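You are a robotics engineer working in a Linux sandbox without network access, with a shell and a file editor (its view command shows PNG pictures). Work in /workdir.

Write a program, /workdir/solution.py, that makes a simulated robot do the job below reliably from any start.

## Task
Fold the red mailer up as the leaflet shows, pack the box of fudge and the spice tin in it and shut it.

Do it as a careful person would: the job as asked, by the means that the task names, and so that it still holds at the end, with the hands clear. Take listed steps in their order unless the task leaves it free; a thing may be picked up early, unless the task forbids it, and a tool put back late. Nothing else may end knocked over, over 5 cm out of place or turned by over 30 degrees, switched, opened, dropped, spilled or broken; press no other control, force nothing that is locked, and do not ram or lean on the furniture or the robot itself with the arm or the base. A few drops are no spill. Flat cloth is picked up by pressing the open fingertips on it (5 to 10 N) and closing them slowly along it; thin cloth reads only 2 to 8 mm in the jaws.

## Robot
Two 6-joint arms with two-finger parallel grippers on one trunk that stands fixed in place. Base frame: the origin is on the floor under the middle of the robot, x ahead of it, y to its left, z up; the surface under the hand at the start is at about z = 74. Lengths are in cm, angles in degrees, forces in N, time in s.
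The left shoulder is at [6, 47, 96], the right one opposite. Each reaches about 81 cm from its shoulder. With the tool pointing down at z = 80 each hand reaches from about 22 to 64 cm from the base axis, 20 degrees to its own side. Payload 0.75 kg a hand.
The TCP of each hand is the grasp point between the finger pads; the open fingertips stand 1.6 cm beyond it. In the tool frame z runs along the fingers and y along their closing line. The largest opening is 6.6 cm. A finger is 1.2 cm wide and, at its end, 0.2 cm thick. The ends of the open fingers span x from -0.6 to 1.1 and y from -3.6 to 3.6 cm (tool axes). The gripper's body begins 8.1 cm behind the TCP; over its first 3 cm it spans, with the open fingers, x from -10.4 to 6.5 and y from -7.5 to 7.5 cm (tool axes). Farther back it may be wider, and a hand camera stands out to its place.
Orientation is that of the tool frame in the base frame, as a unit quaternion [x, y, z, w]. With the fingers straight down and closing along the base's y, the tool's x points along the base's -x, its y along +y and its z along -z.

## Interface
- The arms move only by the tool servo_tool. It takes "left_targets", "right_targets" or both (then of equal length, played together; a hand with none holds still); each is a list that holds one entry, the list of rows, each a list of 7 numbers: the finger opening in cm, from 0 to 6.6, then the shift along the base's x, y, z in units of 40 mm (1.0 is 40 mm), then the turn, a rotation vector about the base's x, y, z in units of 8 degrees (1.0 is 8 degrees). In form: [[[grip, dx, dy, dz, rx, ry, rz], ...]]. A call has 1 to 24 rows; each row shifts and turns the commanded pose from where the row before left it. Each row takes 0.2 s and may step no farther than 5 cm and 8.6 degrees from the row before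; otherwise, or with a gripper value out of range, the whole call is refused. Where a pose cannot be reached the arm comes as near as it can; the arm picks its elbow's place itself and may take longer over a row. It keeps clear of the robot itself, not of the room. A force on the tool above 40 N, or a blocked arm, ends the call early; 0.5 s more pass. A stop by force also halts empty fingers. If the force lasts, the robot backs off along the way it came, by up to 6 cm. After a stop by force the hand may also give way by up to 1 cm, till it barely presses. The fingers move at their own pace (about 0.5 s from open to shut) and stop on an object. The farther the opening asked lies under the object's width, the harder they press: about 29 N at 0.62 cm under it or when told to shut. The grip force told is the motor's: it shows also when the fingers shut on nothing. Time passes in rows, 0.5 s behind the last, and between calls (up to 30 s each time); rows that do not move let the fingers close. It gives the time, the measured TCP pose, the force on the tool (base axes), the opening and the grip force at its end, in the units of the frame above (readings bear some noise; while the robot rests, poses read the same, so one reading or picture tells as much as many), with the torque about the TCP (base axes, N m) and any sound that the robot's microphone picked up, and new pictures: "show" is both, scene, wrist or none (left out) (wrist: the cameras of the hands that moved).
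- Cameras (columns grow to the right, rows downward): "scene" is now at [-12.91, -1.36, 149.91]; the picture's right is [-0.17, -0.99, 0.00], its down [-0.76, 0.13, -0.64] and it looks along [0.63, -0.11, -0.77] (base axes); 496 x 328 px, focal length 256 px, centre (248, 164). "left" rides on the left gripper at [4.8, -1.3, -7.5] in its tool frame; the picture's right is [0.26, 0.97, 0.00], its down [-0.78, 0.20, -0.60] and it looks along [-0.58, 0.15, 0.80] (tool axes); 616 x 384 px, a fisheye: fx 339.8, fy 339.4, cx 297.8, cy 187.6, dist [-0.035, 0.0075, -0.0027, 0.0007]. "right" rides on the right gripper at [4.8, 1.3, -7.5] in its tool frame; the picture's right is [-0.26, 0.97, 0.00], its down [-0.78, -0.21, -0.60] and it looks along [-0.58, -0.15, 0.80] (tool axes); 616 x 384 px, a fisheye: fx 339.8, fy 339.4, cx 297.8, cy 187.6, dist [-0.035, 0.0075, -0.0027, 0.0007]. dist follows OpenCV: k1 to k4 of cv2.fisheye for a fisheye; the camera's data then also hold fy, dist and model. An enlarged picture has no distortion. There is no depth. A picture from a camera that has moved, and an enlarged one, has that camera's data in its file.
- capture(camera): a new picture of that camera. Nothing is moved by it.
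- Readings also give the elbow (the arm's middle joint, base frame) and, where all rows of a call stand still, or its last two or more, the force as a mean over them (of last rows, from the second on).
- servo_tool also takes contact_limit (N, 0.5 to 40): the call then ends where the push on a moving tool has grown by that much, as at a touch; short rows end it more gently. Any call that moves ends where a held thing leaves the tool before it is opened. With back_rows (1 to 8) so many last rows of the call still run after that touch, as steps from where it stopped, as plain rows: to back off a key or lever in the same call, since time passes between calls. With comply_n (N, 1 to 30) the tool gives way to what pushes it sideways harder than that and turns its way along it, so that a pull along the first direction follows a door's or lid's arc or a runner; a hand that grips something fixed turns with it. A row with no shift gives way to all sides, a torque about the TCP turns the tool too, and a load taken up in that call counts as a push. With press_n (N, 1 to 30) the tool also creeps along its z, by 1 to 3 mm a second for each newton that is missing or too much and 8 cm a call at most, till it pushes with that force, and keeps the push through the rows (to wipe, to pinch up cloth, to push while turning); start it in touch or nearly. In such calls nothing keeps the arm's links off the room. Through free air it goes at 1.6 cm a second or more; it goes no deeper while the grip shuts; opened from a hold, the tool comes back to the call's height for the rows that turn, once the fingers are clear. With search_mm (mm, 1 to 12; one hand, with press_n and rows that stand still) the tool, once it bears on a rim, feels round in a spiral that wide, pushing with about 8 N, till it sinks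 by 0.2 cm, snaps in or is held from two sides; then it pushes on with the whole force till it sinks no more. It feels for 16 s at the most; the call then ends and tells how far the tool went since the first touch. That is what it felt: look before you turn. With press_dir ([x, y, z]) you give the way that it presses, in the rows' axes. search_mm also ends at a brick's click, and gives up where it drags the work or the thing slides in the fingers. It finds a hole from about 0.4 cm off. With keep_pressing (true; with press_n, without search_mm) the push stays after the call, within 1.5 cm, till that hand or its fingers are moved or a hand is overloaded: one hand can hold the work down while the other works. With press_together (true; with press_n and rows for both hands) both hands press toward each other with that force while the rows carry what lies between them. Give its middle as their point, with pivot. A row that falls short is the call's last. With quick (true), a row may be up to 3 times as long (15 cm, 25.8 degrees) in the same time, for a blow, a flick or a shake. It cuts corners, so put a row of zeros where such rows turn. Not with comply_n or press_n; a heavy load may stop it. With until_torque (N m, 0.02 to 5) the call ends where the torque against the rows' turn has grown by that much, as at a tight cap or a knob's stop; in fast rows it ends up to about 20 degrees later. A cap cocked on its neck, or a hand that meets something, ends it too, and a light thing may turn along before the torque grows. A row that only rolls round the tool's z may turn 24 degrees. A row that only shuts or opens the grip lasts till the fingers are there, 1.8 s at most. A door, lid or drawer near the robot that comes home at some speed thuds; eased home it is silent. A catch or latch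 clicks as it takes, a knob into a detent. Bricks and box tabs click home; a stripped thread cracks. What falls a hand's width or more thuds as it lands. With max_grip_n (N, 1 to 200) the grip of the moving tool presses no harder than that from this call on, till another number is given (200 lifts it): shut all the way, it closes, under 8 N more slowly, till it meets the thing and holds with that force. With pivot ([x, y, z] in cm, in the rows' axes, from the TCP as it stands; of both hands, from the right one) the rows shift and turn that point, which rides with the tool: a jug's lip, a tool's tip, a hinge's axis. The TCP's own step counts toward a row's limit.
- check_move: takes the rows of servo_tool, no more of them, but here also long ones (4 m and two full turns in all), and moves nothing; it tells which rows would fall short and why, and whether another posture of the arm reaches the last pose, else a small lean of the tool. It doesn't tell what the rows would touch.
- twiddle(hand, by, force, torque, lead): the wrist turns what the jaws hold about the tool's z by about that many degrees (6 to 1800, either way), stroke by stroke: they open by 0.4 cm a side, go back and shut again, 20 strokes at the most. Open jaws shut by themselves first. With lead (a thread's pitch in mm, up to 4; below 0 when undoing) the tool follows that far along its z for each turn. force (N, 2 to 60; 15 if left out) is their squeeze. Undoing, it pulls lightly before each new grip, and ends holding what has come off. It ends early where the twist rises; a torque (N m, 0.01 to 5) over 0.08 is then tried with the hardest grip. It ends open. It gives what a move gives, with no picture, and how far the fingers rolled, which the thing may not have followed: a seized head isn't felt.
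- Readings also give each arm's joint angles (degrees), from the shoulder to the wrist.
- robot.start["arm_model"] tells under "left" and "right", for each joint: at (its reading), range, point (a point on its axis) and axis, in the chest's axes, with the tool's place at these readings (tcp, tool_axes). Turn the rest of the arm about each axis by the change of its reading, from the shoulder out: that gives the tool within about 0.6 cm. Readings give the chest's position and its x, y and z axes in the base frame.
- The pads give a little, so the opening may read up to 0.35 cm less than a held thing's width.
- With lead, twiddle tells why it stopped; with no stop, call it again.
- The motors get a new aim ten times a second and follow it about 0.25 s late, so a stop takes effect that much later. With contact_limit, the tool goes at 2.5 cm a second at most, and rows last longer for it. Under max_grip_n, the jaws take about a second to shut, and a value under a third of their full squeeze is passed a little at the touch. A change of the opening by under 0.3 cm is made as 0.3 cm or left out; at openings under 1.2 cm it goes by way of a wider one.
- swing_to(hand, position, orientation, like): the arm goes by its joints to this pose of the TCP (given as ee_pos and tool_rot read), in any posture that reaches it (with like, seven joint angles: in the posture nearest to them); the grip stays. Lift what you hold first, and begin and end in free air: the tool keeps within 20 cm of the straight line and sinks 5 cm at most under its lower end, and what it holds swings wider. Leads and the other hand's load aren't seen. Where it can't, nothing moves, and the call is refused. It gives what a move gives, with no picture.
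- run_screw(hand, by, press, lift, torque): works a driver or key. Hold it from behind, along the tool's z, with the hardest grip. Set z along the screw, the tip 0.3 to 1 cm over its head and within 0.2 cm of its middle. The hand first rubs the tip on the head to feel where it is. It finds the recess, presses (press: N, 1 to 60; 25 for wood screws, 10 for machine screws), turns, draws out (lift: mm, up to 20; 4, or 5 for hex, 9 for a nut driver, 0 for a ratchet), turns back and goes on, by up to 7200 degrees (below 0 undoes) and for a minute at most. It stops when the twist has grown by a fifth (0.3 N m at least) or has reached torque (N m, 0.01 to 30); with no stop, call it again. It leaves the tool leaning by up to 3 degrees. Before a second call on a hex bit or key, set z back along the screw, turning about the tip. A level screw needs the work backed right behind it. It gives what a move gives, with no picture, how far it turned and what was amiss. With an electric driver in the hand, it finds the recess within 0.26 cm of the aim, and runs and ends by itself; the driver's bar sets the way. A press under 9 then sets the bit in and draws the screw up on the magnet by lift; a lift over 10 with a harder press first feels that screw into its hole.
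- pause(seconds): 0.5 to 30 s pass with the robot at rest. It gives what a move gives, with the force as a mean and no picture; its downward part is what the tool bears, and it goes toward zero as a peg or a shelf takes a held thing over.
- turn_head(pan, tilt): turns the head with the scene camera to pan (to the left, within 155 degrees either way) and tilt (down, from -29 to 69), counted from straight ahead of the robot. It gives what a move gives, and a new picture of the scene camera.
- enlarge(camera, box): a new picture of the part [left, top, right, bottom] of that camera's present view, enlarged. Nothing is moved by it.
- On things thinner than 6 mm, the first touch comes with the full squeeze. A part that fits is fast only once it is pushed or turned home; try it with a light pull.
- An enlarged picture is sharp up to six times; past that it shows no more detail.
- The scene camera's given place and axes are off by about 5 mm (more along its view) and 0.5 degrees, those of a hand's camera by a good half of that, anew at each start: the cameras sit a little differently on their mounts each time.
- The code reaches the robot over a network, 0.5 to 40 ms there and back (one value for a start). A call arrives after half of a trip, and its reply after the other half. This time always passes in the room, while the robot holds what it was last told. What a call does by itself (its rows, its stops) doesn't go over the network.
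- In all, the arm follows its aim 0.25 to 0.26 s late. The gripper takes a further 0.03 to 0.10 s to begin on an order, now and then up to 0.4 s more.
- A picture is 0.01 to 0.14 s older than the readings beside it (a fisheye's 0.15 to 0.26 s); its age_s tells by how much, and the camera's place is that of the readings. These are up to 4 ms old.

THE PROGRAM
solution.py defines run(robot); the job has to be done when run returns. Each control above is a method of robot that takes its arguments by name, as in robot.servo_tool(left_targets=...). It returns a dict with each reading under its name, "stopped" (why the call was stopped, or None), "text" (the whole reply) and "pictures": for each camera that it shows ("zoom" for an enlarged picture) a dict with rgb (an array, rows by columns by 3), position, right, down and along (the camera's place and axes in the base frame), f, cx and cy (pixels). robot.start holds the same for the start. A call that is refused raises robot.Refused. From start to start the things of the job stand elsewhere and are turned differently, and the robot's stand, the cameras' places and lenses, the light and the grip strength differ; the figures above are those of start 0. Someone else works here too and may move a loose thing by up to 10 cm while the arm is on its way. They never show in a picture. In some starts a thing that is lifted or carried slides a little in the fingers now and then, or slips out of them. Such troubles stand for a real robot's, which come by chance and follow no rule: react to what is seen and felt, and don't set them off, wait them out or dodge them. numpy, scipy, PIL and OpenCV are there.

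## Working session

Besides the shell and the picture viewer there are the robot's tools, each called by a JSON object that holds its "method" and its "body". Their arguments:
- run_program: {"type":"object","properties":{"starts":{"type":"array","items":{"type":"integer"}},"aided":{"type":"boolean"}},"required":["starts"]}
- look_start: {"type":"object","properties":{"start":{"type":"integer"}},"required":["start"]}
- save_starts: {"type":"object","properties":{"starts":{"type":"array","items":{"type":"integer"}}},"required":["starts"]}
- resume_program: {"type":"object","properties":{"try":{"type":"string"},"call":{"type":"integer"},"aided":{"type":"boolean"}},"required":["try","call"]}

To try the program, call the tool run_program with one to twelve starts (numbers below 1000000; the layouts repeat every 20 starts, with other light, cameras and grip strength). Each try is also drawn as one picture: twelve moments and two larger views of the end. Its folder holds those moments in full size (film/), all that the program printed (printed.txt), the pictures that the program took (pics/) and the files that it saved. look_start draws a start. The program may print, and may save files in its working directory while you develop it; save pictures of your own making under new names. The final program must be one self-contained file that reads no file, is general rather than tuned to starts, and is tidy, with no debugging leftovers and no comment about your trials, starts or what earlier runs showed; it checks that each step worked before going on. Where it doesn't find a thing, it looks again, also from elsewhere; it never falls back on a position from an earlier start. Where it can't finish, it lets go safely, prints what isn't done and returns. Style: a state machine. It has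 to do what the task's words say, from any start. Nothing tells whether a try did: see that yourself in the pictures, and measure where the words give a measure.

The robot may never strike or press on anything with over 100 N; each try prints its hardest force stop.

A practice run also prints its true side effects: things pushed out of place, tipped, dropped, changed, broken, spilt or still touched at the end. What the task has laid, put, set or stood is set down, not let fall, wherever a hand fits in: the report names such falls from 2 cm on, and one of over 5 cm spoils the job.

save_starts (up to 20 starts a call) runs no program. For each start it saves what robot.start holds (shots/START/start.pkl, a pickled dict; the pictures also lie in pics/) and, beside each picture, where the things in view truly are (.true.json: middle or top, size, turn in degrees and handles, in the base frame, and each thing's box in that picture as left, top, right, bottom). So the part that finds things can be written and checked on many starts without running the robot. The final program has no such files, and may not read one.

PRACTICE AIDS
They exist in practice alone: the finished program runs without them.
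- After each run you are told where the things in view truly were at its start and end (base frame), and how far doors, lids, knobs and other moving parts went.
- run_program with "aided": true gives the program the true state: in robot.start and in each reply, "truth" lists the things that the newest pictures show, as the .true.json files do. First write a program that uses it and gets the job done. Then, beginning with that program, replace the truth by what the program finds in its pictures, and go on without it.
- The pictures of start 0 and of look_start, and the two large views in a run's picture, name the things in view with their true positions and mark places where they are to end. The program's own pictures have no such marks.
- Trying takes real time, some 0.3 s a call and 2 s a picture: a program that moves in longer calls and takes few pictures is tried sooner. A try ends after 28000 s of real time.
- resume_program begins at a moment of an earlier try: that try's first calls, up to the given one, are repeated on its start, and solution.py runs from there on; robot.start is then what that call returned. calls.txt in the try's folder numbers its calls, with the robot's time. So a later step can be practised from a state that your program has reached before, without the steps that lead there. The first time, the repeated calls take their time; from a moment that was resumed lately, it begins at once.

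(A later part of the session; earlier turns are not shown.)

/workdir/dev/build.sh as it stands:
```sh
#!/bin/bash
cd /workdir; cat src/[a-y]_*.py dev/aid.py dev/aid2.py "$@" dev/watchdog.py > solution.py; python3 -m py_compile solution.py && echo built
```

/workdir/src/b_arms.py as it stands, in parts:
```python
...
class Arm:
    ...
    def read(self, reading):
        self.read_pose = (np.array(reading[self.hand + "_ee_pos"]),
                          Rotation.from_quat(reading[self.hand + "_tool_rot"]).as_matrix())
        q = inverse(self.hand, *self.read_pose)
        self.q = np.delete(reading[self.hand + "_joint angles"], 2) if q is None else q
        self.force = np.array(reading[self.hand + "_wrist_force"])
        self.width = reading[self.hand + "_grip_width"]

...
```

```bash
cd /workdir; cat src/c_model.py src/e_eyes.py; cat dev/e10.py dev/aid.py dev/aid2.py dev/watchdog.py
```

```text
# --------------------------------------------------------------------------
# The mailer: panels of the blank in its own axes (u across, v toward the lid)
# --------------------------------------------------------------------------
CARD = 0.28
SIDES = {"L": -1.0, "R": 1.0}


def build_panels():
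    """name: (parent, point on the crease, crease axis, outline)."""

    def both(half):
        return half + [(-u, v) for u, v in half[::-1]]

    panels = {
        "base": (None, None, None, both([(8.83, -5.4), (8.83, 5.4)])),
        "front": ("base", (0, -5.4), (-1, 0), both([(0.4, -10.85), (0.85, -11.2), (1.1, -11.9), (8.48, -11.9), (8.48, -5.4)])),
        "back": ("base", (0, 5.4), (1, 0), both([(8.48, 5.4), (8.48, 11.9)])),
        "lid": ("back", (0, 11.9), (1, 0), both([(7.75, 11.9), (7.75, 22.38)])),
        "flap": ("lid", (0, 22.38), (1, 0),
                 both([(7.25, 22.38), (7.25, 26.1), (7.05, 27.0), (6.6, 27.65), (5.95, 28.1), (5.1, 28.28)])),
    }
    ear = [(8.48, 5.75), (13.1, 5.75), (13.45, 6.1), (13.45, 10.1), (11.0, 11.55), (8.48, 11.65)]
    wing = [(7.75, 12.2), (8.6, 12.35), (9.7, 12.85), (11.0, 13.85), (12.2, 15.1), (13.3, 16.55), (13.3, 19.8), (7.75, 21.75)]
    for side, s in SIDES.items():
        for name, parent, outline in (
            ("back ear", "back", ear),
            ("front ear", "front", [(u, -v) for u, v in ear]),
            ("outer", "base", [(8.83, -5.52), (15.33, -5.52), (15.33, 5.52), (8.83, 5.52)]),
            ("top", "outer " + side, [(15.33, -5.12), (16.02, -5.12), (16.02, 5.12), (15.33, 5.12)]),
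            ("inner", "top " + side, [(16.02, -5.12), (22.28, -4.85), (22.28, 4.85), (16.02, 5.12)]),
            ("wing", "lid", wing),
        ):
            panels[f"{name} {side}"] = (parent, (s * outline[0][0], 0), (0, -s), [(s * u, v) for u, v in outline])
    return panels


PANELS = build_panels()


def outline_edges(outline):
    """(start, end, outward normal) of each edge of an outline."""
    outline = np.array(outline, float)
    turn = np.sign(cv2.contourArea(outline.astype("f4"), True))
    return [(a, b, turn * unit([b[1] - a[1], a[0] - b[0]])) for a, b in zip(outline, np.roll(outline, -1, 0))]


def edge_samples(step=0.45):
    """Panel number, place and outward normal of points along all panels' edges, the tabs left out."""
    rows = [(k, *(a + (b - a) * f), 0.0, *normal, 0.0)
            for k, panel in enumerate(PANELS.values()) for a, b, normal in outline_edges(panel[3])
            for count in [max(1, int(np.linalg.norm(b - a) / step))] for f in (np.arange(count) + 0.5) / count]
    rows = np.array([row for row in rows if not (abs(row[1]) > 22 and 1.5 < abs(row[2]) < 4.2)])
    return rows[:, 0].astype(int), rows[:, 1:4], rows[:, 4:]


def outline_grid(outline, step=0.8):
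    """Points spread over a panel and along its edges."""
    outline = np.array(outline, "f4")
    grid = np.stack(np.meshgrid(*[np.linspace(a, b, 2 + int((b - a) / step)) for a, b in zip(outline.min(0), outline.max(0))]), -1)
    inside = [p for p in grid.reshape(-1, 2).tolist() if cv2.pointPolygonTest(outline, p, True) > -0.01]
    return np.pad(np.concatenate([inside, outline]), ((0, 0), (0, 1)))


EDGE_PANEL, EDGE_POINT, EDGE_NORMAL = edge_samples()
PANEL_GRID = {name: outline_grid(panel[3]) for name, panel in PANELS.items()}
PANEL_BOUNDS = [np.array([(*normal, -normal @ a) for a, _, normal in outline_edges(cv2.convexHull(np.array(panel[3], "f4"))[:, 0])])
                for panel in PANELS.values()]


class Mailer:
    """Where the mailer lies and how far each crease is folded."""

    def __init__(self, x, y, yaw, angles=None):
        self.x, self.y, self.yaw = x, y, yaw
        self.angles = dict.fromkeys(PANELS, 0.0) | (angles or {})

    @property
    def axes(self):
        return rot_z(self.yaw)

    def at(self, u, v, height=0.0):
        return np.array([self.x, self.y, TABLE]) + self.axes @ [u, v, height]

    def changed(self, shift=(0.0, 0.0, 0.0), angles=None):
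        return Mailer(self.x + shift[0], self.y + shift[1], self.yaw + shift[2], self.angles | (angles or {}))

    def panel_poses(self):
        """For each panel, (R, t) that take its flat mid-plane points to the base frame."""
        poses = {}
        for name, (parent, point, axis, _) in PANELS.items():
            if parent is None:
                poses[name] = (self.axes, self.at(0, 0, CARD / 2))
            elif self.angles[name] == 0:
                poses[name] = poses[parent]
            else:
                R, t = poses[parent]
                fold, crease = from_rotvec(self.angles[name] * np.array([*axis, 0.0])), np.array([*point, 0.0])
                poses[name] = (R @ fold, t + R @ (crease - fold @ crease))
        return poses

    def edges(self, eye, which=slice(None)):
        """Points, tangents and outward normals of the panels' edges, on the faces turned to an eye."""
        R, t = (np.array(part)[EDGE_PANEL[which]] for part in zip(*self.panel_poses().values()))
        points, normals = np.einsum("nij,nj->ni", R, EDGE_POINT[which]) + t, np.einsum("nij,nj->ni", R, EDGE_NORMAL[which])
        face = R[:, :, 2] * np.sign(((eye - points) * R[:, :, 2]).sum(1, keepdims=True))
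        return points + face * CARD / 2, np.cross(face, normals), normals

    def ray_hits(self, eye, points):
        """For each panel and ray from an eye through a point: where they meet (1 is at the point), or infinity."""
        hits = []
        for (R, t), bounds in zip(self.panel_poses().values(), PANEL_BOUNDS):
            origin, rays = (eye - t) @ R, (points - eye) @ R
            reach = (np.sign(origin[2]) * CARD / 2 - origin[2]) / (rays[:, 2] + 1e-12)
            inside = ((origin[:2] + reach[:, None] * rays[:, :2]) @ bounds[:, :2].T + bounds[:, 2]).max(1) <= 0
            hits.append(np.where(inside & (reach > 0), reach, np.inf))
        return np.array(hits)

    def silhouette(self, eye):
        """Which edge points have no other panel just beyond them, as seen from an eye."""
        points, tangents, normals = self.edges(eye)
        across = np.cross(points - eye, tangents)
        across /= np.linalg.norm(across, axis=1, keepdims=True)
        slant = (across * normals).sum(1, keepdims=True)
        free = np.isinf(self.ray_hits(eye, points + 0.4 * np.sign(slant) * across)).all(0)
        return np.flatnonzero(free & (np.abs(slant[:, 0]) > 0.15))

    def clearance(self, poses, panels=None):
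        """How near a hand comes, in any of some poses, to the panels that stand up."""
        points = [PANEL_GRID[name] @ R.T + t for name, (R, t) in self.panel_poses().items()
                  if R[2, 2] < 0.95 and (panels is None or name in panels)]
        return min(distance_to_hand(np.concatenate(points), pose) for pose in poses) - CARD / 2 if points else np.inf


class Eyes:
    """The cameras, with their errors taken out."""

    def __init__(self, rig):
        self.rig = rig
        self.head = smoothed(rig.reply["pictures"]["scene"])
        self.shift = np.zeros(6)

    def scene(self):
        self.head = smoothed(self.rig.call("capture", camera="scene")["pictures"]["scene"])
        return shifted(self.head, self.shift)

    def zoom(self, centre, radius):
        """An enlarged picture round a point."""
        camera, (rows, columns) = shifted(self.head, self.shift), self.head["rgb"].shape[:2]
        x, y = project(camera, centre)
        r = camera["f"] * radius / ((centre - camera["position"]) @ camera["along"])
        box = [max(0, x - 1.5 * r), max(0, y - r), min(columns, x + 1.5 * r), min(rows, y + r)]
        picture = self.rig.call("enlarge", camera="scene", box=[int(round(b)) for b in box])["pictures"]["zoom"]
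        return shifted(smoothed(picture), self.shift)

    def hand(self, hand):
        picture = smoothed(self.rig.call("capture", camera=hand)["pictures"][hand])
        return self.rig[hand].camera(picture, self.rig[hand].q)

    def calibrate(self, blank):
        """Look at the flat blank from several sides with both hands; returns where it lies."""
        rig, centre = self.rig, blank.at(0, 2)
        views = []
        for roll, inward, forward_, height in ((0, 0, 0, 90), (55, 0, 10, 86), (55, 25, -10, 88), (-35, 10, -15, 85), (-35, -15, 15, 89)):
            goals = {}
            for hand in HANDS:
                s = -MIRROR[hand]
                R = rot_x(-s * inward) @ rot_y(forward_) @ rot_z(-s * roll) @ tool_frame(-UP, [0, 1, 0])
                p = np.array([centre[0] - 1 - 3 * (roll < 0), centre[1] + s * (16 if roll > 0 else 12), height])
                for _ in range(30):
                    if rig[hand].can_reach([(p, R, OPEN)], 6):
                        break
                    p = p + unit((np.array([36, 26 * s, height]) - p))
                goals[hand] = (p, R, OPEN)
            rig.travel(goals, settle=2, show="wrist")
            views += [(hand, rig[hand].q.copy(), smoothed(rig.reply["pictures"][hand])) for hand in HANDS]
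        self.shift = np.zeros(6)
        views.append(("scene", None, self.zoom(blank.at(0, 7), 24)))
        blank, self.shift, good = calibrate(rig, views, blank)
        if min(good["left"], good["right"]) < 3 or not good["scene"]:
            raise Trouble("could not calibrate the cameras on the blank")
        return blank

    def follow_mailer(self, mailer, hands=(), slack=0.8, loose=None):
        """Where the mailer is now; each hand that looks also corrects its own place."""
        cameras = [self.zoom(mailer.at(0, 5, 2), 20)] + [self.hand(hand) for hand in hands]
        doubts = [[0.03] * 6] + [[0.2] * 3 + [0.15] * 3] * len(hands)
        mailer, shifts, counts = track(mailer, cameras, doubts, slack, loose or {})
        for hand, camera, shift in zip(hands, cameras[1:], shifts[1:]):
            arm = self.rig[hand]
            arm.base = arm.base + shift[:3] + np.cross(np.radians(shift[3:]), arm.tips - camera["position"])
        self.last = (shifts, counts)
        return mailer

WALL=3500; VERBOSE=0
def place(J):
    for k in range(3):
        m=J.mailer
        if np.hypot(m.x-WORK_PLACE[0],m.y-WORK_PLACE[1])<1.0 and abs(wrap(m.yaw-WORK_PLACE[2]))<4: break
        J.slide_blank(Mailer(*WORK_PLACE)); J.withdraw(*HANDS); J.note('slid')
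        t=J.T['red mailer']; J.mailer=Mailer(*t['centre'][:2],t['yaw']); J.look(slack=1.2)
def front(J):
    J.hold_base('right',(4.5,3.3),J.frame((28,0),(0,1),(-1,0))); J.look()
    J.pry('left',Fold('front',(3.5,-5.4),(0,-1),6.5,(1,0),(-8,-9),OPEN,12.5))
    J.crease('left',Fold('front',(-2.8,-5.4),(0,-1),6.5,(1,0),(-10,-7),OPEN,9),149,30); J.note('front',['left']); J.look()
def ear(J,side):
    s=SIDES[side]; hand=HAND_OF[side]
    J.crease(hand,Fold('back ear '+side,(s*8.48,7.2),(s,0),4.97,(0,-1),(13*s,0),3.2,8),171,3); J.note('back ear '+side,[hand]); J.look()
def front_ears(J):
    P=J.plan_front_ears(); print(P)
    J.pinch_front_wall('L',P['L']); J.note('wall held'); J.rise('right'); J.look()
    J.fold_front_ear('R',P['R'])
    J.release_front_wall('L',P['L']); J.look()
    J.fold_front_ear('L',P['L'])
    J.look(); J.carry(HANDS,Mailer(34.5,5.0,-90)); J.note('carried'); J.release_front_wall('R',P['R']); J.note('front ear R'); J.release_front_wall('L',P['L']); J.note('front ear L'); J.look(slack=1.2)
def swap(J,*a):
    J.withdraw(*HANDS); J.hold_base(*a); J.look()
def back(J):
    J.rise(*HANDS); J.look(); J.raise_back_wall()
    J.clamp_ears('R'); J.note('clamped',['right'])
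def side(J,side):
    h=HAND_OF[side]
    J.let_go(h); J.note('released')
    J.look(); J.raise_side(side); J.look()
def side2(J):
    J.rig.line('left',moved(J.rig['left'].target,0,1.6)); J.clamp('left'); J.note('held'); side(J,'R')
STEPS=[('placed',place),('front',front),('front ears',front_ears),
  ('ear R',lambda J:(swap(J,'left',(-4.0,2.0),J.frame((-14,-10),(1,0),(0,1))),ear(J,'R'))),
  ('ear L',lambda J:(swap(J,'right',(2.9,0.7),J.frame((11,-15),(1,0),(0,1))),ear(J,'L'))),('back',back),
  ('side L',lambda J:side(J,'L')),('roll L',lambda J:J.roll_side('L')),('side R',side2),('roll R',lambda J:J.roll_side('R'))]
def run(robot):
    rig,J=begin(robot)
    for k in range(getattr(J,'done',0),len(STEPS)):
        STEPS[k][1](J); J.done=k+1; mark(J,STEPS[k][0])

# ---- development aids
import os, pickle, json
np.set_printoptions(precision=2, suppress=True, linewidth=220)
NUM=int(os.getcwd().split('start')[-1].split('_')[0]) if 'start' in os.getcwd() else 0
NAMES={'front wall':'front','back wall':'back','lid':'lid','tuck flap':'flap'}
for _w,_s in (('left','L'),('right','R')):
    for _a,_b in (('back ear','back ear'),('front ear','front ear'),('outer wall','outer'),('wall top','top'),('inner wall','inner'),('lid wing','wing')): NAMES[f'{_w} {_a}']=f'{_b} {_s}'
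def truth(r): return {NAMES.get(t['name'].replace('red mailer ',''),t['name']):t for t in r.get('truth',[])}
def true_mailer(r):
    T=truth(r); m=T['red mailer']; return Mailer(*m['centre'][:2],m['yaw'],{n:t['now'] for n,t in T.items() if 'now' in t})
SEEN={}
def f1(v,n=1): return '('+' '.join(f'{x:.{n}f}' for x in np.atleast_1d(v))+')'
def report(r,tag=''):
    T=truth(r); o=tag
    if 'red mailer' in T:
        m=T['red mailer']; M=(*m['centre'],m['yaw'],m['tilt'])
        if SEEN.get('M')!=M: o+=f" || M={M}"; SEEN['M']=M
    for n in sorted(T):
        if 'now' in T[n] and abs(T[n]['now']-SEEN.get(n,0))>0.6: o+=f" | {n} {T[n]['now']}"; SEEN[n]=T[n]['now']
    print(o)
def say(rig,tag='',hands=HANDS):
    o=f"{tag} t={rig.time}"
    for h in hands:
        a=rig[h]; p=a.tips
        if np.linalg.norm(p-SEEN.get(h,0))>0.12 or abs(a.width-SEEN.get(h+'g',0))>0.15:
            o+=f" | {h[0]} {f1(p-[0,0,TABLE],2)} e{f1(a.pose[0]-a.target[0],2)} F{f1(a.force,0)} g{a.width:.2f}"; SEEN[h]=p; SEEN[h+'g']=a.width
    return o

def true_angles(self,r):
    T=truth(r); self.T=T; A={n:t['now'] for n,t in T.items() if 'now' in t}
    self.mailer.angles.update({n:(a if abs(a)>0.3 else 0.0) for n,a in A.items()})
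def _note(self,tag,pic=()):
    o=say(self.rig,tag); self.eyes.zoom(self.mailer.at(0,4,3),17); report(self.rig.reply,o); true_angles(self,self.rig.reply)
    for h in pic: self.eyes.hand(h); true_angles(self,self.rig.reply)
_look=Moves.look
def _look2(self,*hands,**k):
    old=self.mailer; m=_look(self,*hands,**k); sh,cnt=self.eyes.last; T=truth(self.rig.reply).get('red mailer',{})
    print(f"   look {hands} -> {m.x:.2f} {m.y:.2f} {m.yaw:.1f} moved {m.x-old.x:.2f} {m.y-old.y:.2f} {m.yaw-old.yaw:.1f} n={cnt}",*[s for s in sh[1:]],{n:round(float(m.angles[n]),1) for n in k.get('loose') or {}},'true',T.get('centre'),T.get('yaw'))
    return m
Moves.note=_note; Moves.look=_look2
def begin(robot):
    rig=Rig(robot) if robot.start['t']==0 else None; f=f'/workdir/dev/state/{NUM}.pkl'
    if rig:
        J=Moves(rig); J.mailer=J.eyes.calibrate(true_mailer(robot.start)); os.makedirs('/workdir/dev/state',exist_ok=True)
        print('calibrated',[(rig[h].zero,rig[h].base) for h in HANDS],J.mailer.x,J.mailer.y,J.mailer.yaw)
        return rig,J
    S=pickle.load(open(f'/workdir/dev/state/{NUM}_{robot.start["t"]:.1f}.pkl','rb'))
    rig=Rig(robot); rig.reply={**robot.start,'pictures':{'scene':S['head']}}; J=Moves(rig); J.eyes.shift=S['shift']
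    for h in HANDS:
        for k,v in S['arms'][h].items(): setattr(rig[h],k,v)
        rig[h].read(robot.start); rig[h].goal=rig[h].q.copy(); rig[h].learn()
    J.mailer=Mailer(*S['mailer']); J.__dict__.update(S.get('extra',{})); CALLS[0]=S['calls']
    return rig,J
CALLS=[0]
def mark(J,tag):
    rig=J.rig; m=J.mailer; rig.call('pause',seconds=0.5); t=rig.reply['t']; print('#### MARK',tag,'t',t,'call',CALLS[0])
    S=dict(head={k:v for k,v in J.eyes.head.items() if k!='image'},shift=J.eyes.shift,mailer=(m.x,m.y,m.yaw,m.angles),calls=CALLS[0],
           arms={h:{k:getattr(rig[h],k) for k in ('zero','base','tool','mount','grip','lag')} for h in HANDS},
           extra={k:v for k,v in J.__dict__.items() if isinstance(v,(int,float,str,dict,list,tuple,np.ndarray)) and k!='T'})
    for dt in (-0.1,0,0.1): pickle.dump(S,open(f'/workdir/dev/state/{NUM}_{t+dt:.1f}.pkl','wb'))
_call=Rig.call
def _logged(self,tool,**a):
    r=_call(self,tool,**a); CALLS[0]+=1
    odd=[l for l in r.get('text','').split('\n') if l.strip() and not any(l.startswith(k) for k in ('t:','left_','right_','chest','head','left joints','right joints','picture','stops so far')) and 'it has an f, cx' not in l and l.strip()!='taken']
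    if odd or globals().get('VERBOSE'):
        hs=[h for h in HANDS if h+'_targets' in a]
        print(f"   [{tool} t={r.get('t')} rows={len(a[hs[0]+'_targets'][0]) if hs else 0}]",*[f"{h[0]} tips={self[h].tips} F={self[h].force} g={self[h].width}" for h in hs],*['\n      >> '+l[:400] for l in odd])
    return r
Rig.call=_logged

# ---- development watchdog
import signal, faulthandler, sys, traceback
_run=run
def run(robot):
    real=sys.stdout; sys.stdout=open('log.txt','w',buffering=1)
    limit=globals().get('WALL',900)
    def boom(*a): raise TimeoutError('wall limit')
    try:
        signal.signal(signal.SIGALRM,boom); signal.alarm(limit)
    except ValueError: print('no alarm')
    try: faulthandler.dump_traceback_later(limit+90,exit=True,file=open('hang.txt','w'))
    except Exception as e: print('no faulthandler',e)
    try: _run(robot)
    except BaseException: traceback.print_exc(file=sys.stdout)
    finally:
        signal.alarm(0); faulthandler.cancel_dump_traceback_later()
        if 'finish' in globals(): finish()
    sys.stdout.close(); sys.stdout=real
```

```bash
cd /workdir; cat src/d_calib.py; cat dev/fake.py dev/fk.sh dev/off.py
```

```text
# --------------------------------------------------------------------------
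# Cameras and calibration against the flat blank
# --------------------------------------------------------------------------
def project(camera, points):
    """Pixel places of points."""
    d = np.asarray(points) - camera["position"]
    x, y, z = d @ camera["right"], d @ camera["down"], d @ camera["along"]
    if camera.get("model") == "fisheye":
        r = np.hypot(x, y) + 1e-9
        angle = np.arctan2(r, z)
        scale = angle * np.polyval([*camera["dist"][::-1], 1.0], angle * angle) / r
        return np.stack([camera["cx"] + camera["f"] * x * scale, camera["cy"] + camera["fy"] * y * scale], -1) - 0.5
    z = np.maximum(z, 1e-3)
    return np.stack([camera["cx"] + camera["f"] * x / z, camera["cy"] + camera["f"] * y / z], -1) - 0.5


def shifted(camera, x):
    """The camera moved by x[:3] and turned about its own place by the rotation vector x[3:]."""
    R = from_rotvec(x[3:])
    return {**camera, "position": np.asarray(camera["position"]) + x[:3],
            **{axis: R @ np.asarray(camera[axis]) for axis in ("right", "down", "along")}}


def in_axes(camera, p, R):
    """The camera as given in the axes R that stand at p."""
    return {**camera, "position": R.T @ (camera["position"] - p), **{axis: R.T @ camera[axis] for axis in ("right", "down", "along")}}


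def sample(image, xy):
    return cv2.remap(image, xy[..., 0].astype("f4"), xy[..., 1].astype("f4"), cv2.INTER_LINEAR,
                     borderMode=cv2.BORDER_CONSTANT, borderValue=np.nan)


def is_red(rgb):
    return (rgb[..., 0] - rgb[..., 1] > 0.22 * (rgb[..., 0] + rgb[..., 1] + 20)) & (rgb[..., 2] > 0.55 * rgb[..., 1])


def is_green(rgb):
    return (rgb[..., 1] > 1.06 * rgb[..., 0]) & (rgb[..., 1] > 0.92 * rgb[..., 2]) & (rgb[..., 1] > 45)


def is_hand(rgb):
    return (np.ptp(rgb, axis=-1) < 0.3 * rgb.max(-1) + 6) & (rgb.max(-1) < 125) & ~is_green(rgb)


def is_backdrop(rgb):
    return (rgb[..., 0] - rgb[..., 1] < 0.08 * (rgb[..., 0] + rgb[..., 1] + 20)) & ~is_hand(rgb)


def redness(rgb):
    return ((rgb[..., :1] - rgb[..., 1:2]) / (rgb[..., :1] + rgb[..., 1:2] + 20)) * 150


def smoothed(picture):
    return {**picture, **{key: np.array(picture[key], float) for key in ("position", "right", "down", "along")},
            "image": cv2.GaussianBlur(picture["rgb"].astype("f4"), (0, 0), 0.7)}


def find_edges(camera, points, tangents, outward, reach, inside, outside, measure=None):
    """Search across some edges for a step from one kind of colour to another.

    Returns which of the points have one, where it lies in the picture, and the direction across it.
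    """
    start = project(camera, points)
    along = project(camera, points + 0.02 * tangents) - start
    across = np.stack([along[:, 1], -along[:, 0]], 1) / (np.linalg.norm(along, axis=1, keepdims=True) + 1e-9)
    across *= np.sign(((project(camera, points + 0.02 * outward) - start) * across).sum(1, keepdims=True))
    steps = np.arange(-reach - 3, reach + 3.1, 0.5)
    colours = sample(camera["image"], start[:, None] + steps[None, :, None] * across[:, None])
    values = measure(colours) if measure else colours
    k = np.arange(len(steps) - 12)
    score = np.nan_to_num(np.linalg.norm(values[:, k + 8] - values[:, k + 4], axis=-1))
    score *= inside(colours[:, k]) * outside(colours[:, k + 12]) * np.exp(-0.5 * (steps[k + 6] / (0.8 * reach)) ** 2)
    found = np.flatnonzero(score.max(1) > 6)
    best = score.argmax(1)[found]
    part = values[found[:, None], best[:, None] + np.arange(13)]
    rise = part[:, :1] - part[:, -1:]
    share = np.clip(((part - part[:, -1:]) * rise).sum(-1) / ((rise * rise).sum(-1) + 1e-9), 0, 1)
    return found, start[found] + (steps[best] + 0.5 * (np.nansum(share, 1) - 0.5))[:, None] * across[found], across[found]


def fit_to_edges(camera, rim, reaches, doubt, *colours):
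    """The shift of a camera that lays a rim (points, tangents, outward) on its edges, and the fit's weight matrix."""
    x = np.zeros(6)
    for reach in reaches:
        found, edge, across = find_edges(shifted(camera, x), *rim, reach, *colours)
        if len(found) < 28:
            return None
        blur = max(0.5, reach / 10)
        x, weight, errors = robust_fit(lambda y: ((project(shifted(camera, y), rim[0][found]) - edge) * across).sum(1) / blur,
                                       x, doubt, (4, 2))
    return (x, weight) if np.median(np.abs(errors)) < 1.4 else None


def finger_rim():
    """The edges of the open fingers' ends, in tool axes."""
    rim = []
    for s in (-1, 1):
        for start, way, outward, lengths in (
            ((-0.08, 3.3, 1.6), (1, 0, 0), (0, 0, 1), np.linspace(0.2, 0.85, 6)),
            ((-0.1, 3.3, 1.6), (-0.36, 0.1, -1), (-1, 0, 0), np.linspace(0.3, 4.5, 12)),
            ((0.86, 3.6, 1.6), (0.203, 0.43, -1), (1, 0, 0), np.linspace(0.4, 3.0, 8)),
        ):
            rim += [np.array([np.add(start, np.multiply(way, d)), way, outward]) * [1, s, 1] for d in lengths]
    return tuple(np.swapaxes(rim, 0, 1))


def find_mount(hand, views):
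    """How a hand's camera sits on its mount, from the open fingers in its pictures."""
    fits = [fit_to_edges(in_axes(picture, *forward(hand, q)), finger_rim(), (24, 16, 10, 6, 4, 3),
                         [0.25] * 3 + [0.25] * 3, is_hand, lambda rgb: ~is_hand(rgb)) for q, picture in views]
    fits = [fit[0] for fit in fits if fit is not None]
    return np.median(fits, 0) if fits else np.zeros(6)


def fit_to_blank(camera, blank, reaches=(45, 40, 30, 20, 12, 8, 5, 4, 4), doubt=(3, 3, 3, 6, 6, 6)):
    rim = blank.edges(camera["position"], blank.silhouette(camera["position"]))
    return fit_to_edges(camera, rim, reaches, doubt, is_red, is_green, redness)


def camera_change(camera, other):
    """The shift that takes one camera's place and axes to another's."""
    axes = [np.column_stack([c[axis] for axis in ("right", "down", "along")]) for c in (camera, other)]
    return np.r_[other["position"] - camera["position"], to_rotvec(axes[1] @ axes[0].T)]


def calibrate(rig, views, blank):
    """Find the arms' errors, the scene camera's error and the blank's place from (camera name, joints, picture) views.

    Returns the blank, the scene camera's shift and how many views of each camera agree with them.
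    """
    fitted = []
    for name, q, picture in views:
        fit = fit_to_blank(picture, blank, *([(24, 16, 12, 8, 5, 4), [2.0] * 6] if name == "scene" else []))
        if fit is not None:
            spread = 2 * np.linalg.inv(fit[1]) + np.diag([0.03**2] * 3 + [0.1**2] * 3)
            fitted.append((name, q, picture, fit[0], np.linalg.cholesky(np.linalg.inv(spread)).T))
    mounts = {hand: find_mount(hand, [view[1:] for view in views if view[0] == hand]) for hand in HANDS}
    doubt = np.r_[np.tile([0.7, 0.7, 0.7, 2.5, 2.5, 3] + [0.3] * 3 + [0.15] * 3 + [0.15] * 3, 2), [0.5] * 6, 2.0, 2.0, 3.0]

    def misfit(x):
        for hand, own in zip(HANDS, (x[:15], x[15:30])):
            rig[hand].zero, rig[hand].base, rig[hand].tool = own[:6], own[6:9], own[9:12]
            rig[hand].mount = mounts[hand] + np.r_[0, 0, 0, own[12:]]
        out, turn = [], rot_z(x[38])
        for name, q, picture, seen, weight in fitted:
            camera = shifted(picture, x[30:36]) if name == "scene" else rig[name].camera(picture, q)
            camera = in_axes(camera, blank.at(0, 0) + [x[36], x[37], 0] - turn @ blank.at(0, 0), turn)
            out.append(weight @ (camera_change(picture, camera) - seen))
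        return np.concatenate(out)

    x, _, errors = robust_fit(misfit, np.zeros(39), doubt, (100, 10, 3))
    errors = np.abs(errors).reshape(-1, 6).max(1)
    good = {name: sum(f[0] == name and e < 6 for f, e in zip(fitted, errors)) for name in (*HANDS, "scene")}
    return blank.changed(x[36:]), x[30:36], good


def track(mailer, cameras, doubts, slack, loose):
    """Fit the mailer's silhouette to some pictures.

    doubts: how far each camera may be off; slack: how far the mailer may have moved (cm);
    loose: how far some creases may be off. Returns the mailer, each camera's shift and its count of fitting edge points.
    """
    names, first = list(loose), 3 + len(loose)
    doubt = np.concatenate([[slack, slack, 5 * slack], list(loose.values()), *doubts])

    def state(y):
        return (mailer.changed(y[:3], {name: mailer.angles[name] + d for name, d in zip(names, y[3:])}),
                [shifted(camera, shift) for camera, shift in zip(cameras, y[first:].reshape(-1, 6))])

    def misfit(y):
        m, seen = state(y)
        return np.concatenate([((project(camera, m.edges(camera["position"], which)[0]) - edge) * across).sum(1) / blur
                               for camera, (which, edge, across) in zip(seen, matches)])

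    x = np.zeros(len(doubt))
    for reach in [r for r in (2.4, 1.8, 1.3, 0.9, 0.6, 0.4, 0.25, 0.15, 0.15) if r <= max(0.6, 1.5 * slack)]:
        m, seen = state(x)
        matches, blur = [], max(1.0, 4 * reach)
        for camera in seen:
            which = m.silhouette(camera["position"])
            rim = m.edges(camera["position"], which)
            pixels = reach * camera["f"] / np.percentile(np.linalg.norm(rim[0] - camera["position"], axis=1), 25)
            found, edge, across = find_edges(camera, *rim, int(np.clip(pixels, 3, 45)), is_red, is_backdrop, redness)
            matches.append((which[found], edge, across))
        x, _, errors = robust_fit(misfit, x, doubt, (1.5,))
    errors = np.split(np.abs(errors), np.cumsum([len(match[0]) for match in matches]))
    return state(x)[0], x[first:].reshape(-1, 6), [int((e < 1.5).sum()) for e in errors[:-1]]
# kinematic stand-in for the robot, to catch reach and clearance errors offline
import sys
src=open('/workdir/solution.py').read().split('# ---- development watchdog')[0]
exec(src)
class Fake:
    def __init__(s,num):
        s.start=pickle.load(open(f'/workdir/shots/{num}/start.pkl','rb')); s.t=0; s.r={k:v for k,v in s.start.items() if k!='pictures'}; s.n=0; s.trace=[]
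        s.pose={h:(np.array(s.r[h+'_ee_pos']),Rotation.from_quat(s.r[h+'_tool_rot']).as_matrix()) for h in HANDS}
        s.mingap=9; s.minplat=9; s.near={}
    def reply(s):
        for h in HANDS: s.r[h+'_ee_pos']=list(s.pose[h][0]); s.r[h+'_tool_rot']=list(Rotation.from_matrix(s.pose[h][1]).as_quat())
        s.n+=1; return {**s.r,'t':round(s.t,1),'stopped':None,'text':''}
    def servo_tool(s,left_targets=None,right_targets=None,**kw):
        T={'left':left_targets,'right':right_targets}; n=len((left_targets or right_targets)[0]); assert n<=24
        for k in range(n):
            for h in HANDS:
                if T[h]:
                    r=np.array(T[h][0][k]); assert np.linalg.norm(r[1:4])*4<5 and np.linalg.norm(r[4:])*8<8.6 and 0<=r[0]<=6.6,r
                    s.pose[h]=(s.pose[h][0]+4*r[1:4],from_rotvec(8*r[4:])@s.pose[h][1]); s.r[h+'_grip_width']=r[0]
                    if kw.get('press_n') and k==0: s.pose[h]=(s.pose[h][0]+(0.5 if n in (6,9,7,12,10) and not np.any(r[1:]) else 0)*np.array(kw['press_dir']),s.pose[h][1])
            P=[(*s.pose[h],s.r[h+'_grip_width']) for h in HANDS]; s.mingap=min(s.mingap,hands_gap(*P)); s.minplat=min(s.minplat,*map(platform_gap,P))
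            if JOB:
                for nm,(R,t) in JOB[0].mailer.panel_poses().items():
                    if R[2,2]<0.9:
                        for h,p in zip(HANDS,P):
                            if not T[h]: continue
                            d=distance_to_hand(GRID[nm]@R.T+t,p)-CARD/2
                            if d<0.6: s.near[h[0]+':'+nm]=round(min(d,s.near.get(h[0]+':'+nm,9)),1)
        s.t+=0.2*n+0.5; return s.reply()
    def pause(s,seconds): s.t+=seconds; return s.reply()
JOB=[]
def grid(o):
    o=np.array(o,'f4'); g=np.stack(np.meshgrid(*[np.linspace(a,b,2+int((b-a)/0.5)) for a,b in zip(o.min(0),o.max(0))]),-1).reshape(-1,2)
    return np.array([[*p,0] for p in g if cv2.pointPolygonTest(o,(float(p[0]),float(p[1])),True)>-0.01])
GRID={n:grid(p[3]) for n,p in PANELS.items()}
STICTION[:]=0
sag=lambda h,q: np.zeros(6)
NUM=int(sys.argv[1]); fake=Fake(NUM)
def begin(robot):
    rig=Rig(robot); J=Moves(rig); T=json.load(open(f'/workdir/shots/{NUM}/pics/000_scene.true.json')); T=T if isinstance(T,list) else T['things']
    J.mailer=true_mailer({'truth':T}) if len(sys.argv)<3 else Mailer(*WORK_PLACE); J.T=truth({'truth':T}); JOB.append(J); return rig,J
def fnote(self,tag='',*a,**k):
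    print(tag,'t',round(fake.t,1),'calls',fake.n,'gap',round(fake.mingap,1),'plat',round(fake.minplat,1),*[f1(self.rig[h].q,0) for h in HANDS],fake.near or ''); fake.near={}; fake.mingap=fake.minplat=9
    if tag=='slid': self.mailer=Mailer(*WORK_PLACE); self.T={'red mailer':{'centre':WORK_PLACE[:2],'yaw':-90}}
    A=self.mailer.angles; L=sys._getframe(1).f_locals
    if tag=='let go': A[L['fold'].name.replace('inner','top')]=15.0
    if tag=='side raised': A['outer '+L['side']]=50.0; A['top '+L['side']]=A['inner '+L['side']]=10.0
    if tag=='front': A['front']=80.0
    if tag.startswith('back ear'): A[tag]=91.0
    if tag.startswith('front ear '): A[tag]=91.0; A['front']=80.0
    if tag=='wall held': A['front']=85.0
    if tag=='pinched': A['front ear '+L['side']]=172.0
    if tag=='back wall': A['back']=L['last']
    if tag=='upright': A['outer '+L['side']]=90.0
    if tag=='over': A['top '+L['side']]=A['inner '+L['side']]=L['hi']/2
    if tag=='down': A['top '+L['side']]=A['inner '+L['side']]=min(90,L['hi']/2+3)
    A.update(globals().get('FAKE_ANGLES',{}).get(tag,{}))
    return self.mailer
Moves.note=fnote
def flift(self,hand,fold,last,force):
    first=max(0,self.edge_angle(fold))
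    self.rig.line(hand,*[self.finger_at(fold,a,0,min(1.2,fold.length*sind(first)-0.3)*(first>0)) for a in np.linspace(first,last,4)]); self.note('lifted'); return True
Moves.lift_edge=flift
Moves.look=lambda self,*a,**k: self.mailer
mark=lambda J,t: None
Rig.call=_call
run(fake)
#!/bin/bash
cd /workdir; python3 dev/fake.py "$@" > /tmp/fk.txt 2>&1; grep -v -e '^      [ga]' /tmp/fk.txt | sed -e 's/calls [0-9]* //' -e 's/([-0-9 ]*) ([-0-9 ]*)//' | cut -c1-200 | grep -e '{' -e Trouble -e Error -e 'gap -\?[01]\.' -e 'plat -\?[01]\.'; tail -1 /tmp/fk.txt | cut -c1-100
# offline helper: Moves on a nominal robot
import glob,pickle,itertools,sys,json
exec(''.join(open(f).read() for f in sorted(glob.glob('/workdir/src/[a-y]_*.py'))))
np.set_printoptions(precision=2,suppress=True,linewidth=200)
class R0: start=pickle.load(open('/workdir/shots/0/start.pkl','rb'))
rig=Rig(R0); J=Moves(rig); J.mailer=Mailer(*WORK_PLACE)
```

```bash
cd /workdir; sed -i "s/A\['back'\]=L\['last'\]/A['back']=L['goal']/" dev/fake.py; dev/build.sh dev/e10.py; time dev/fk.sh 0 x
```

```text
built
lifted t 16.0 gap 1.9 plat 1.5  
lifted t 21.7 gap 2.6 plat 1.6  
{'L': (-1, 15), 'R': (-1, 15)}
wall held t 64.6 gap 5.0 plat 4.7  {'l:front': -0.7, 'l:front ear L': -0.1}
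sweep t 72.1 gap 6.7 plat 2.3  {'r:front ear R': -0.4}
pinched t 77.6 gap 3.5 plat 5.6  {'r:front': -0.4, 'r:front ear R': -0.1}
sweep t 86.2 gap 3.5 plat 2.3  {'l:front': -0.1, 'l:front ear L': -0.4}
pinched t 91.7 gap 3.5 plat 5.8  {'l:front': -0.4, 'l:front ear L': -0.1}
carried t 93.6 gap 3.5 plat 3.8  {'l:front': -0.9, 'r:front': -0.9, 'l:front ear L': -0.6, 'r:front ear R': -0.6}
front ear R t 96.4 gap 3.5 plat 3.7  {'r:front': -0.4, 'r:front ear R': -0.4}
front ear L t 99.2 gap 3.5 plat 3.7  {'l:front': -1.0, 'l:front ear L': -0.6}
lifted t 122.4 gap 3.5 plat 4.7  {'l:front ear L': 0.3}
led t 131.8 gap 1.9 plat 4.7  
back ear R t 138.2 gap 1.9 plat 4.7  
lifted t 170.0 gap 3.6 plat 2.4  {'l:front ear L': 0.3}
led t 179.4 gap 1.1 plat 2.4  
back ear L t 185.8 gap 1.1 plat 2.4  
ears pinched t 206.0 gap 0.8 plat 2.4  {'l:back ear L': -0.2, 'r:back ear R': -0.2}
back wall t 209.5 gap 2.0 plat 5.4  {'l:back ear L': -0.2, 'r:back ear R': -0.2}
ears pinched t 219.3 gap 2.0 plat 5.4  {'l:back ear L': -0.2, 'l:lid': 0.6, 'l:wing L': 0.6}
back wall t 233.4 gap 4.7 plat 3.5  {'r:back ear R': -0.2, 'l:lid': 0.6, 'l:back ear L': -0.2, 'l:wing L': 0.6}
straddling t 238.6 gap 1.5 plat 2.7  {'r:back ear R': 0.4, 'r:front ear R': 0.4}
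clamped t 242.8 gap 2.0 plat 2.7  {'r:back ear R': -0.2, 'r:front ear R': -0.2}
released t 246.0 gap 2.0 plat 2.7  {'l:lid': 0.6, 'l:back ear L': -0.2, 'l:wing L': 0.6}
top t 270.9 gap 3.2 plat 2.7  {'l:front ear L': 0.4}
side raised t 284.3 gap 3.2 plat 2.7  {'l:front ear L': 0.4}
upright t 292.5 gap 5.5 plat 2.7  {'l:inner L': -1.2, 'l:top L': 0.3}
closed in t 294.2 gap 5.4 plat 2.7  {'l:inner L': -0.8, 'l:outer L': 0.1, 'l:top L': 0.4}
down t 296.1 gap 5.1 plat 2.7  {'l:outer L': 0.1, 'l:top L': 0.4, 'l:inner L': -1.1, 'l:front ear L': 0.6, 'l:back ear L': 0.6}
KeyError: "local variable ''hi'' is not defined"
KeyError: "local variable ''hi'' is not defined"
real	0m4.766s
user	0m4.705s
sys	0m0.087s
```

```bash
cd /workdir; python3 - <<'E'
s=open('dev/fake.py').read()
s=s.replace("    if tag=='over': A['top '+L['side']]=A['inner '+L['side']]=L['hi']/2\n","")
s=s.replace("A['top '+L['side']]=A['inner '+L['side']]=min(90,L['hi']/2+3)","A['top '+L['side']]=L['step'][0]; A['inner '+L['side']]=L['step'][1]")
open('dev/fake.py','w').write(s)
E
dev/fk.sh 0 x | tail -22
```

```text
closed in t 294.2 gap 5.4 plat 2.7  {'l:inner L': -0.8, 'l:outer L': 0.1, 'l:top L': 0.4}
down t 296.1 gap 5.1 plat 2.7  {'l:outer L': 0.1, 'l:top L': 0.4, 'l:inner L': -1.1, 'l:front ear L': 0.6, 'l:back ear L': 0.6}
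down t 297.6 gap 3.7 plat 2.7  {'l:back ear L': 0.6, 'l:front ear L': 0.6, 'l:outer L': 0.1, 'l:inner L': -0.6}
down t 298.9 gap 2.5 plat 2.7  {'l:back ear L': 0.6, 'l:front ear L': 0.6, 'l:outer L': 0.1, 'l:inner L': -0.4, 'l:top L': 0.5}
down t 300.0 gap 1.7 plat 2.7  {'l:back ear L': 0.6, 'l:front ear L': 0.5, 'l:outer L': 0.1, 'l:top L': 0.1, 'l:inner L': -0.5}
deep t 301.3 gap 1.7 plat 2.7  {'l:back ear L': 0.5, 'l:front ear L': 0.5, 'l:outer L': 0.1, 'l:top L': 0.1, 'l:inner L': -0.3}
rolled t 303.2 gap 2.0 plat 2.7  {'l:back ear L': -0.2, 'l:front ear L': -0.2, 'l:outer L': -0.5, 'l:top L': -0.5, 'l:inner L': -0.7}
opened t 304.9 gap 2.0 plat 2.7  {'l:back ear L': -0.2, 'l:front ear L': -0.2, 'l:outer L': -0.5, 'l:top L': -0.5, 'l:inner L': -0.7}
held t 310.0 gap 2.0 plat 2.7  {'l:inner L': -0.9, 'l:back ear L': -0.2, 'l:front ear L': -0.2, 'l:outer L': -0.5, 'l:top L': -0.5}
released t 313.4 gap 2.0 plat 2.7  {'r:back ear R': -0.2, 'r:front ear R': -0.2}
top t 338.1 gap 2.8 plat 2.8  {'r:front ear R': 0.4}
side raised t 351.5 gap 2.8 plat 2.8  {'r:front ear R': 0.4}
upright t 359.7 gap 5.5 plat 2.8  {'r:inner R': -1.2, 'r:top R': 0.3}
closed in t 361.4 gap 5.4 plat 2.8  {'r:inner R': -0.8, 'r:outer R': 0.1, 'r:top R': 0.4}
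down t 363.3 gap 4.8 plat 2.8  {'r:outer R': 0.1, 'r:top R': 0.4, 'r:inner R': -1.1, 'r:front ear R': 0.6, 'r:back ear R': 0.6}
down t 364.8 gap 3.5 plat 2.8  {'r:back ear R': 0.6, 'r:front ear R': 0.6, 'r:outer R': 0.1, 'r:inner R': -0.6}
down t 366.1 gap 2.4 plat 2.8  {'r:back ear R': 0.6, 'r:front ear R': 0.6, 'r:outer R': 0.1, 'r:inner R': -0.4, 'r:top R': 0.5}
down t 367.2 gap 1.7 plat 2.8  {'r:back ear R': 0.6, 'r:front ear R': 0.5, 'r:outer R': 0.1, 'r:top R': 0.1, 'r:inner R': -0.5}
deep t 368.5 gap 1.7 plat 2.8  {'r:back ear R': 0.5, 'r:front ear R': 0.5, 'r:outer R': 0.1, 'r:top R': 0.1, 'r:inner R': -0.3}
rolled t 370.4 gap 2.0 plat 2.8  {'r:back ear R': -0.2, 'r:front ear R': -0.2, 'r:outer R': -0.5, 'r:top R': -0.5, 'r:inner R': -0.7}
opened t 372.1 gap 2.0 plat 2.8  {'r:back ear R': -0.2, 'r:front ear R': -0.2, 'r:outer R': -0.5, 'r:top R': -0.5, 'r:inner R': -0.7}
opened t 372.1 calls 166 gap 2.0 plat 2.8 (54 33 105 -12 37 -117) (61 44 80 -10 52 -113) {'r:back ea
```

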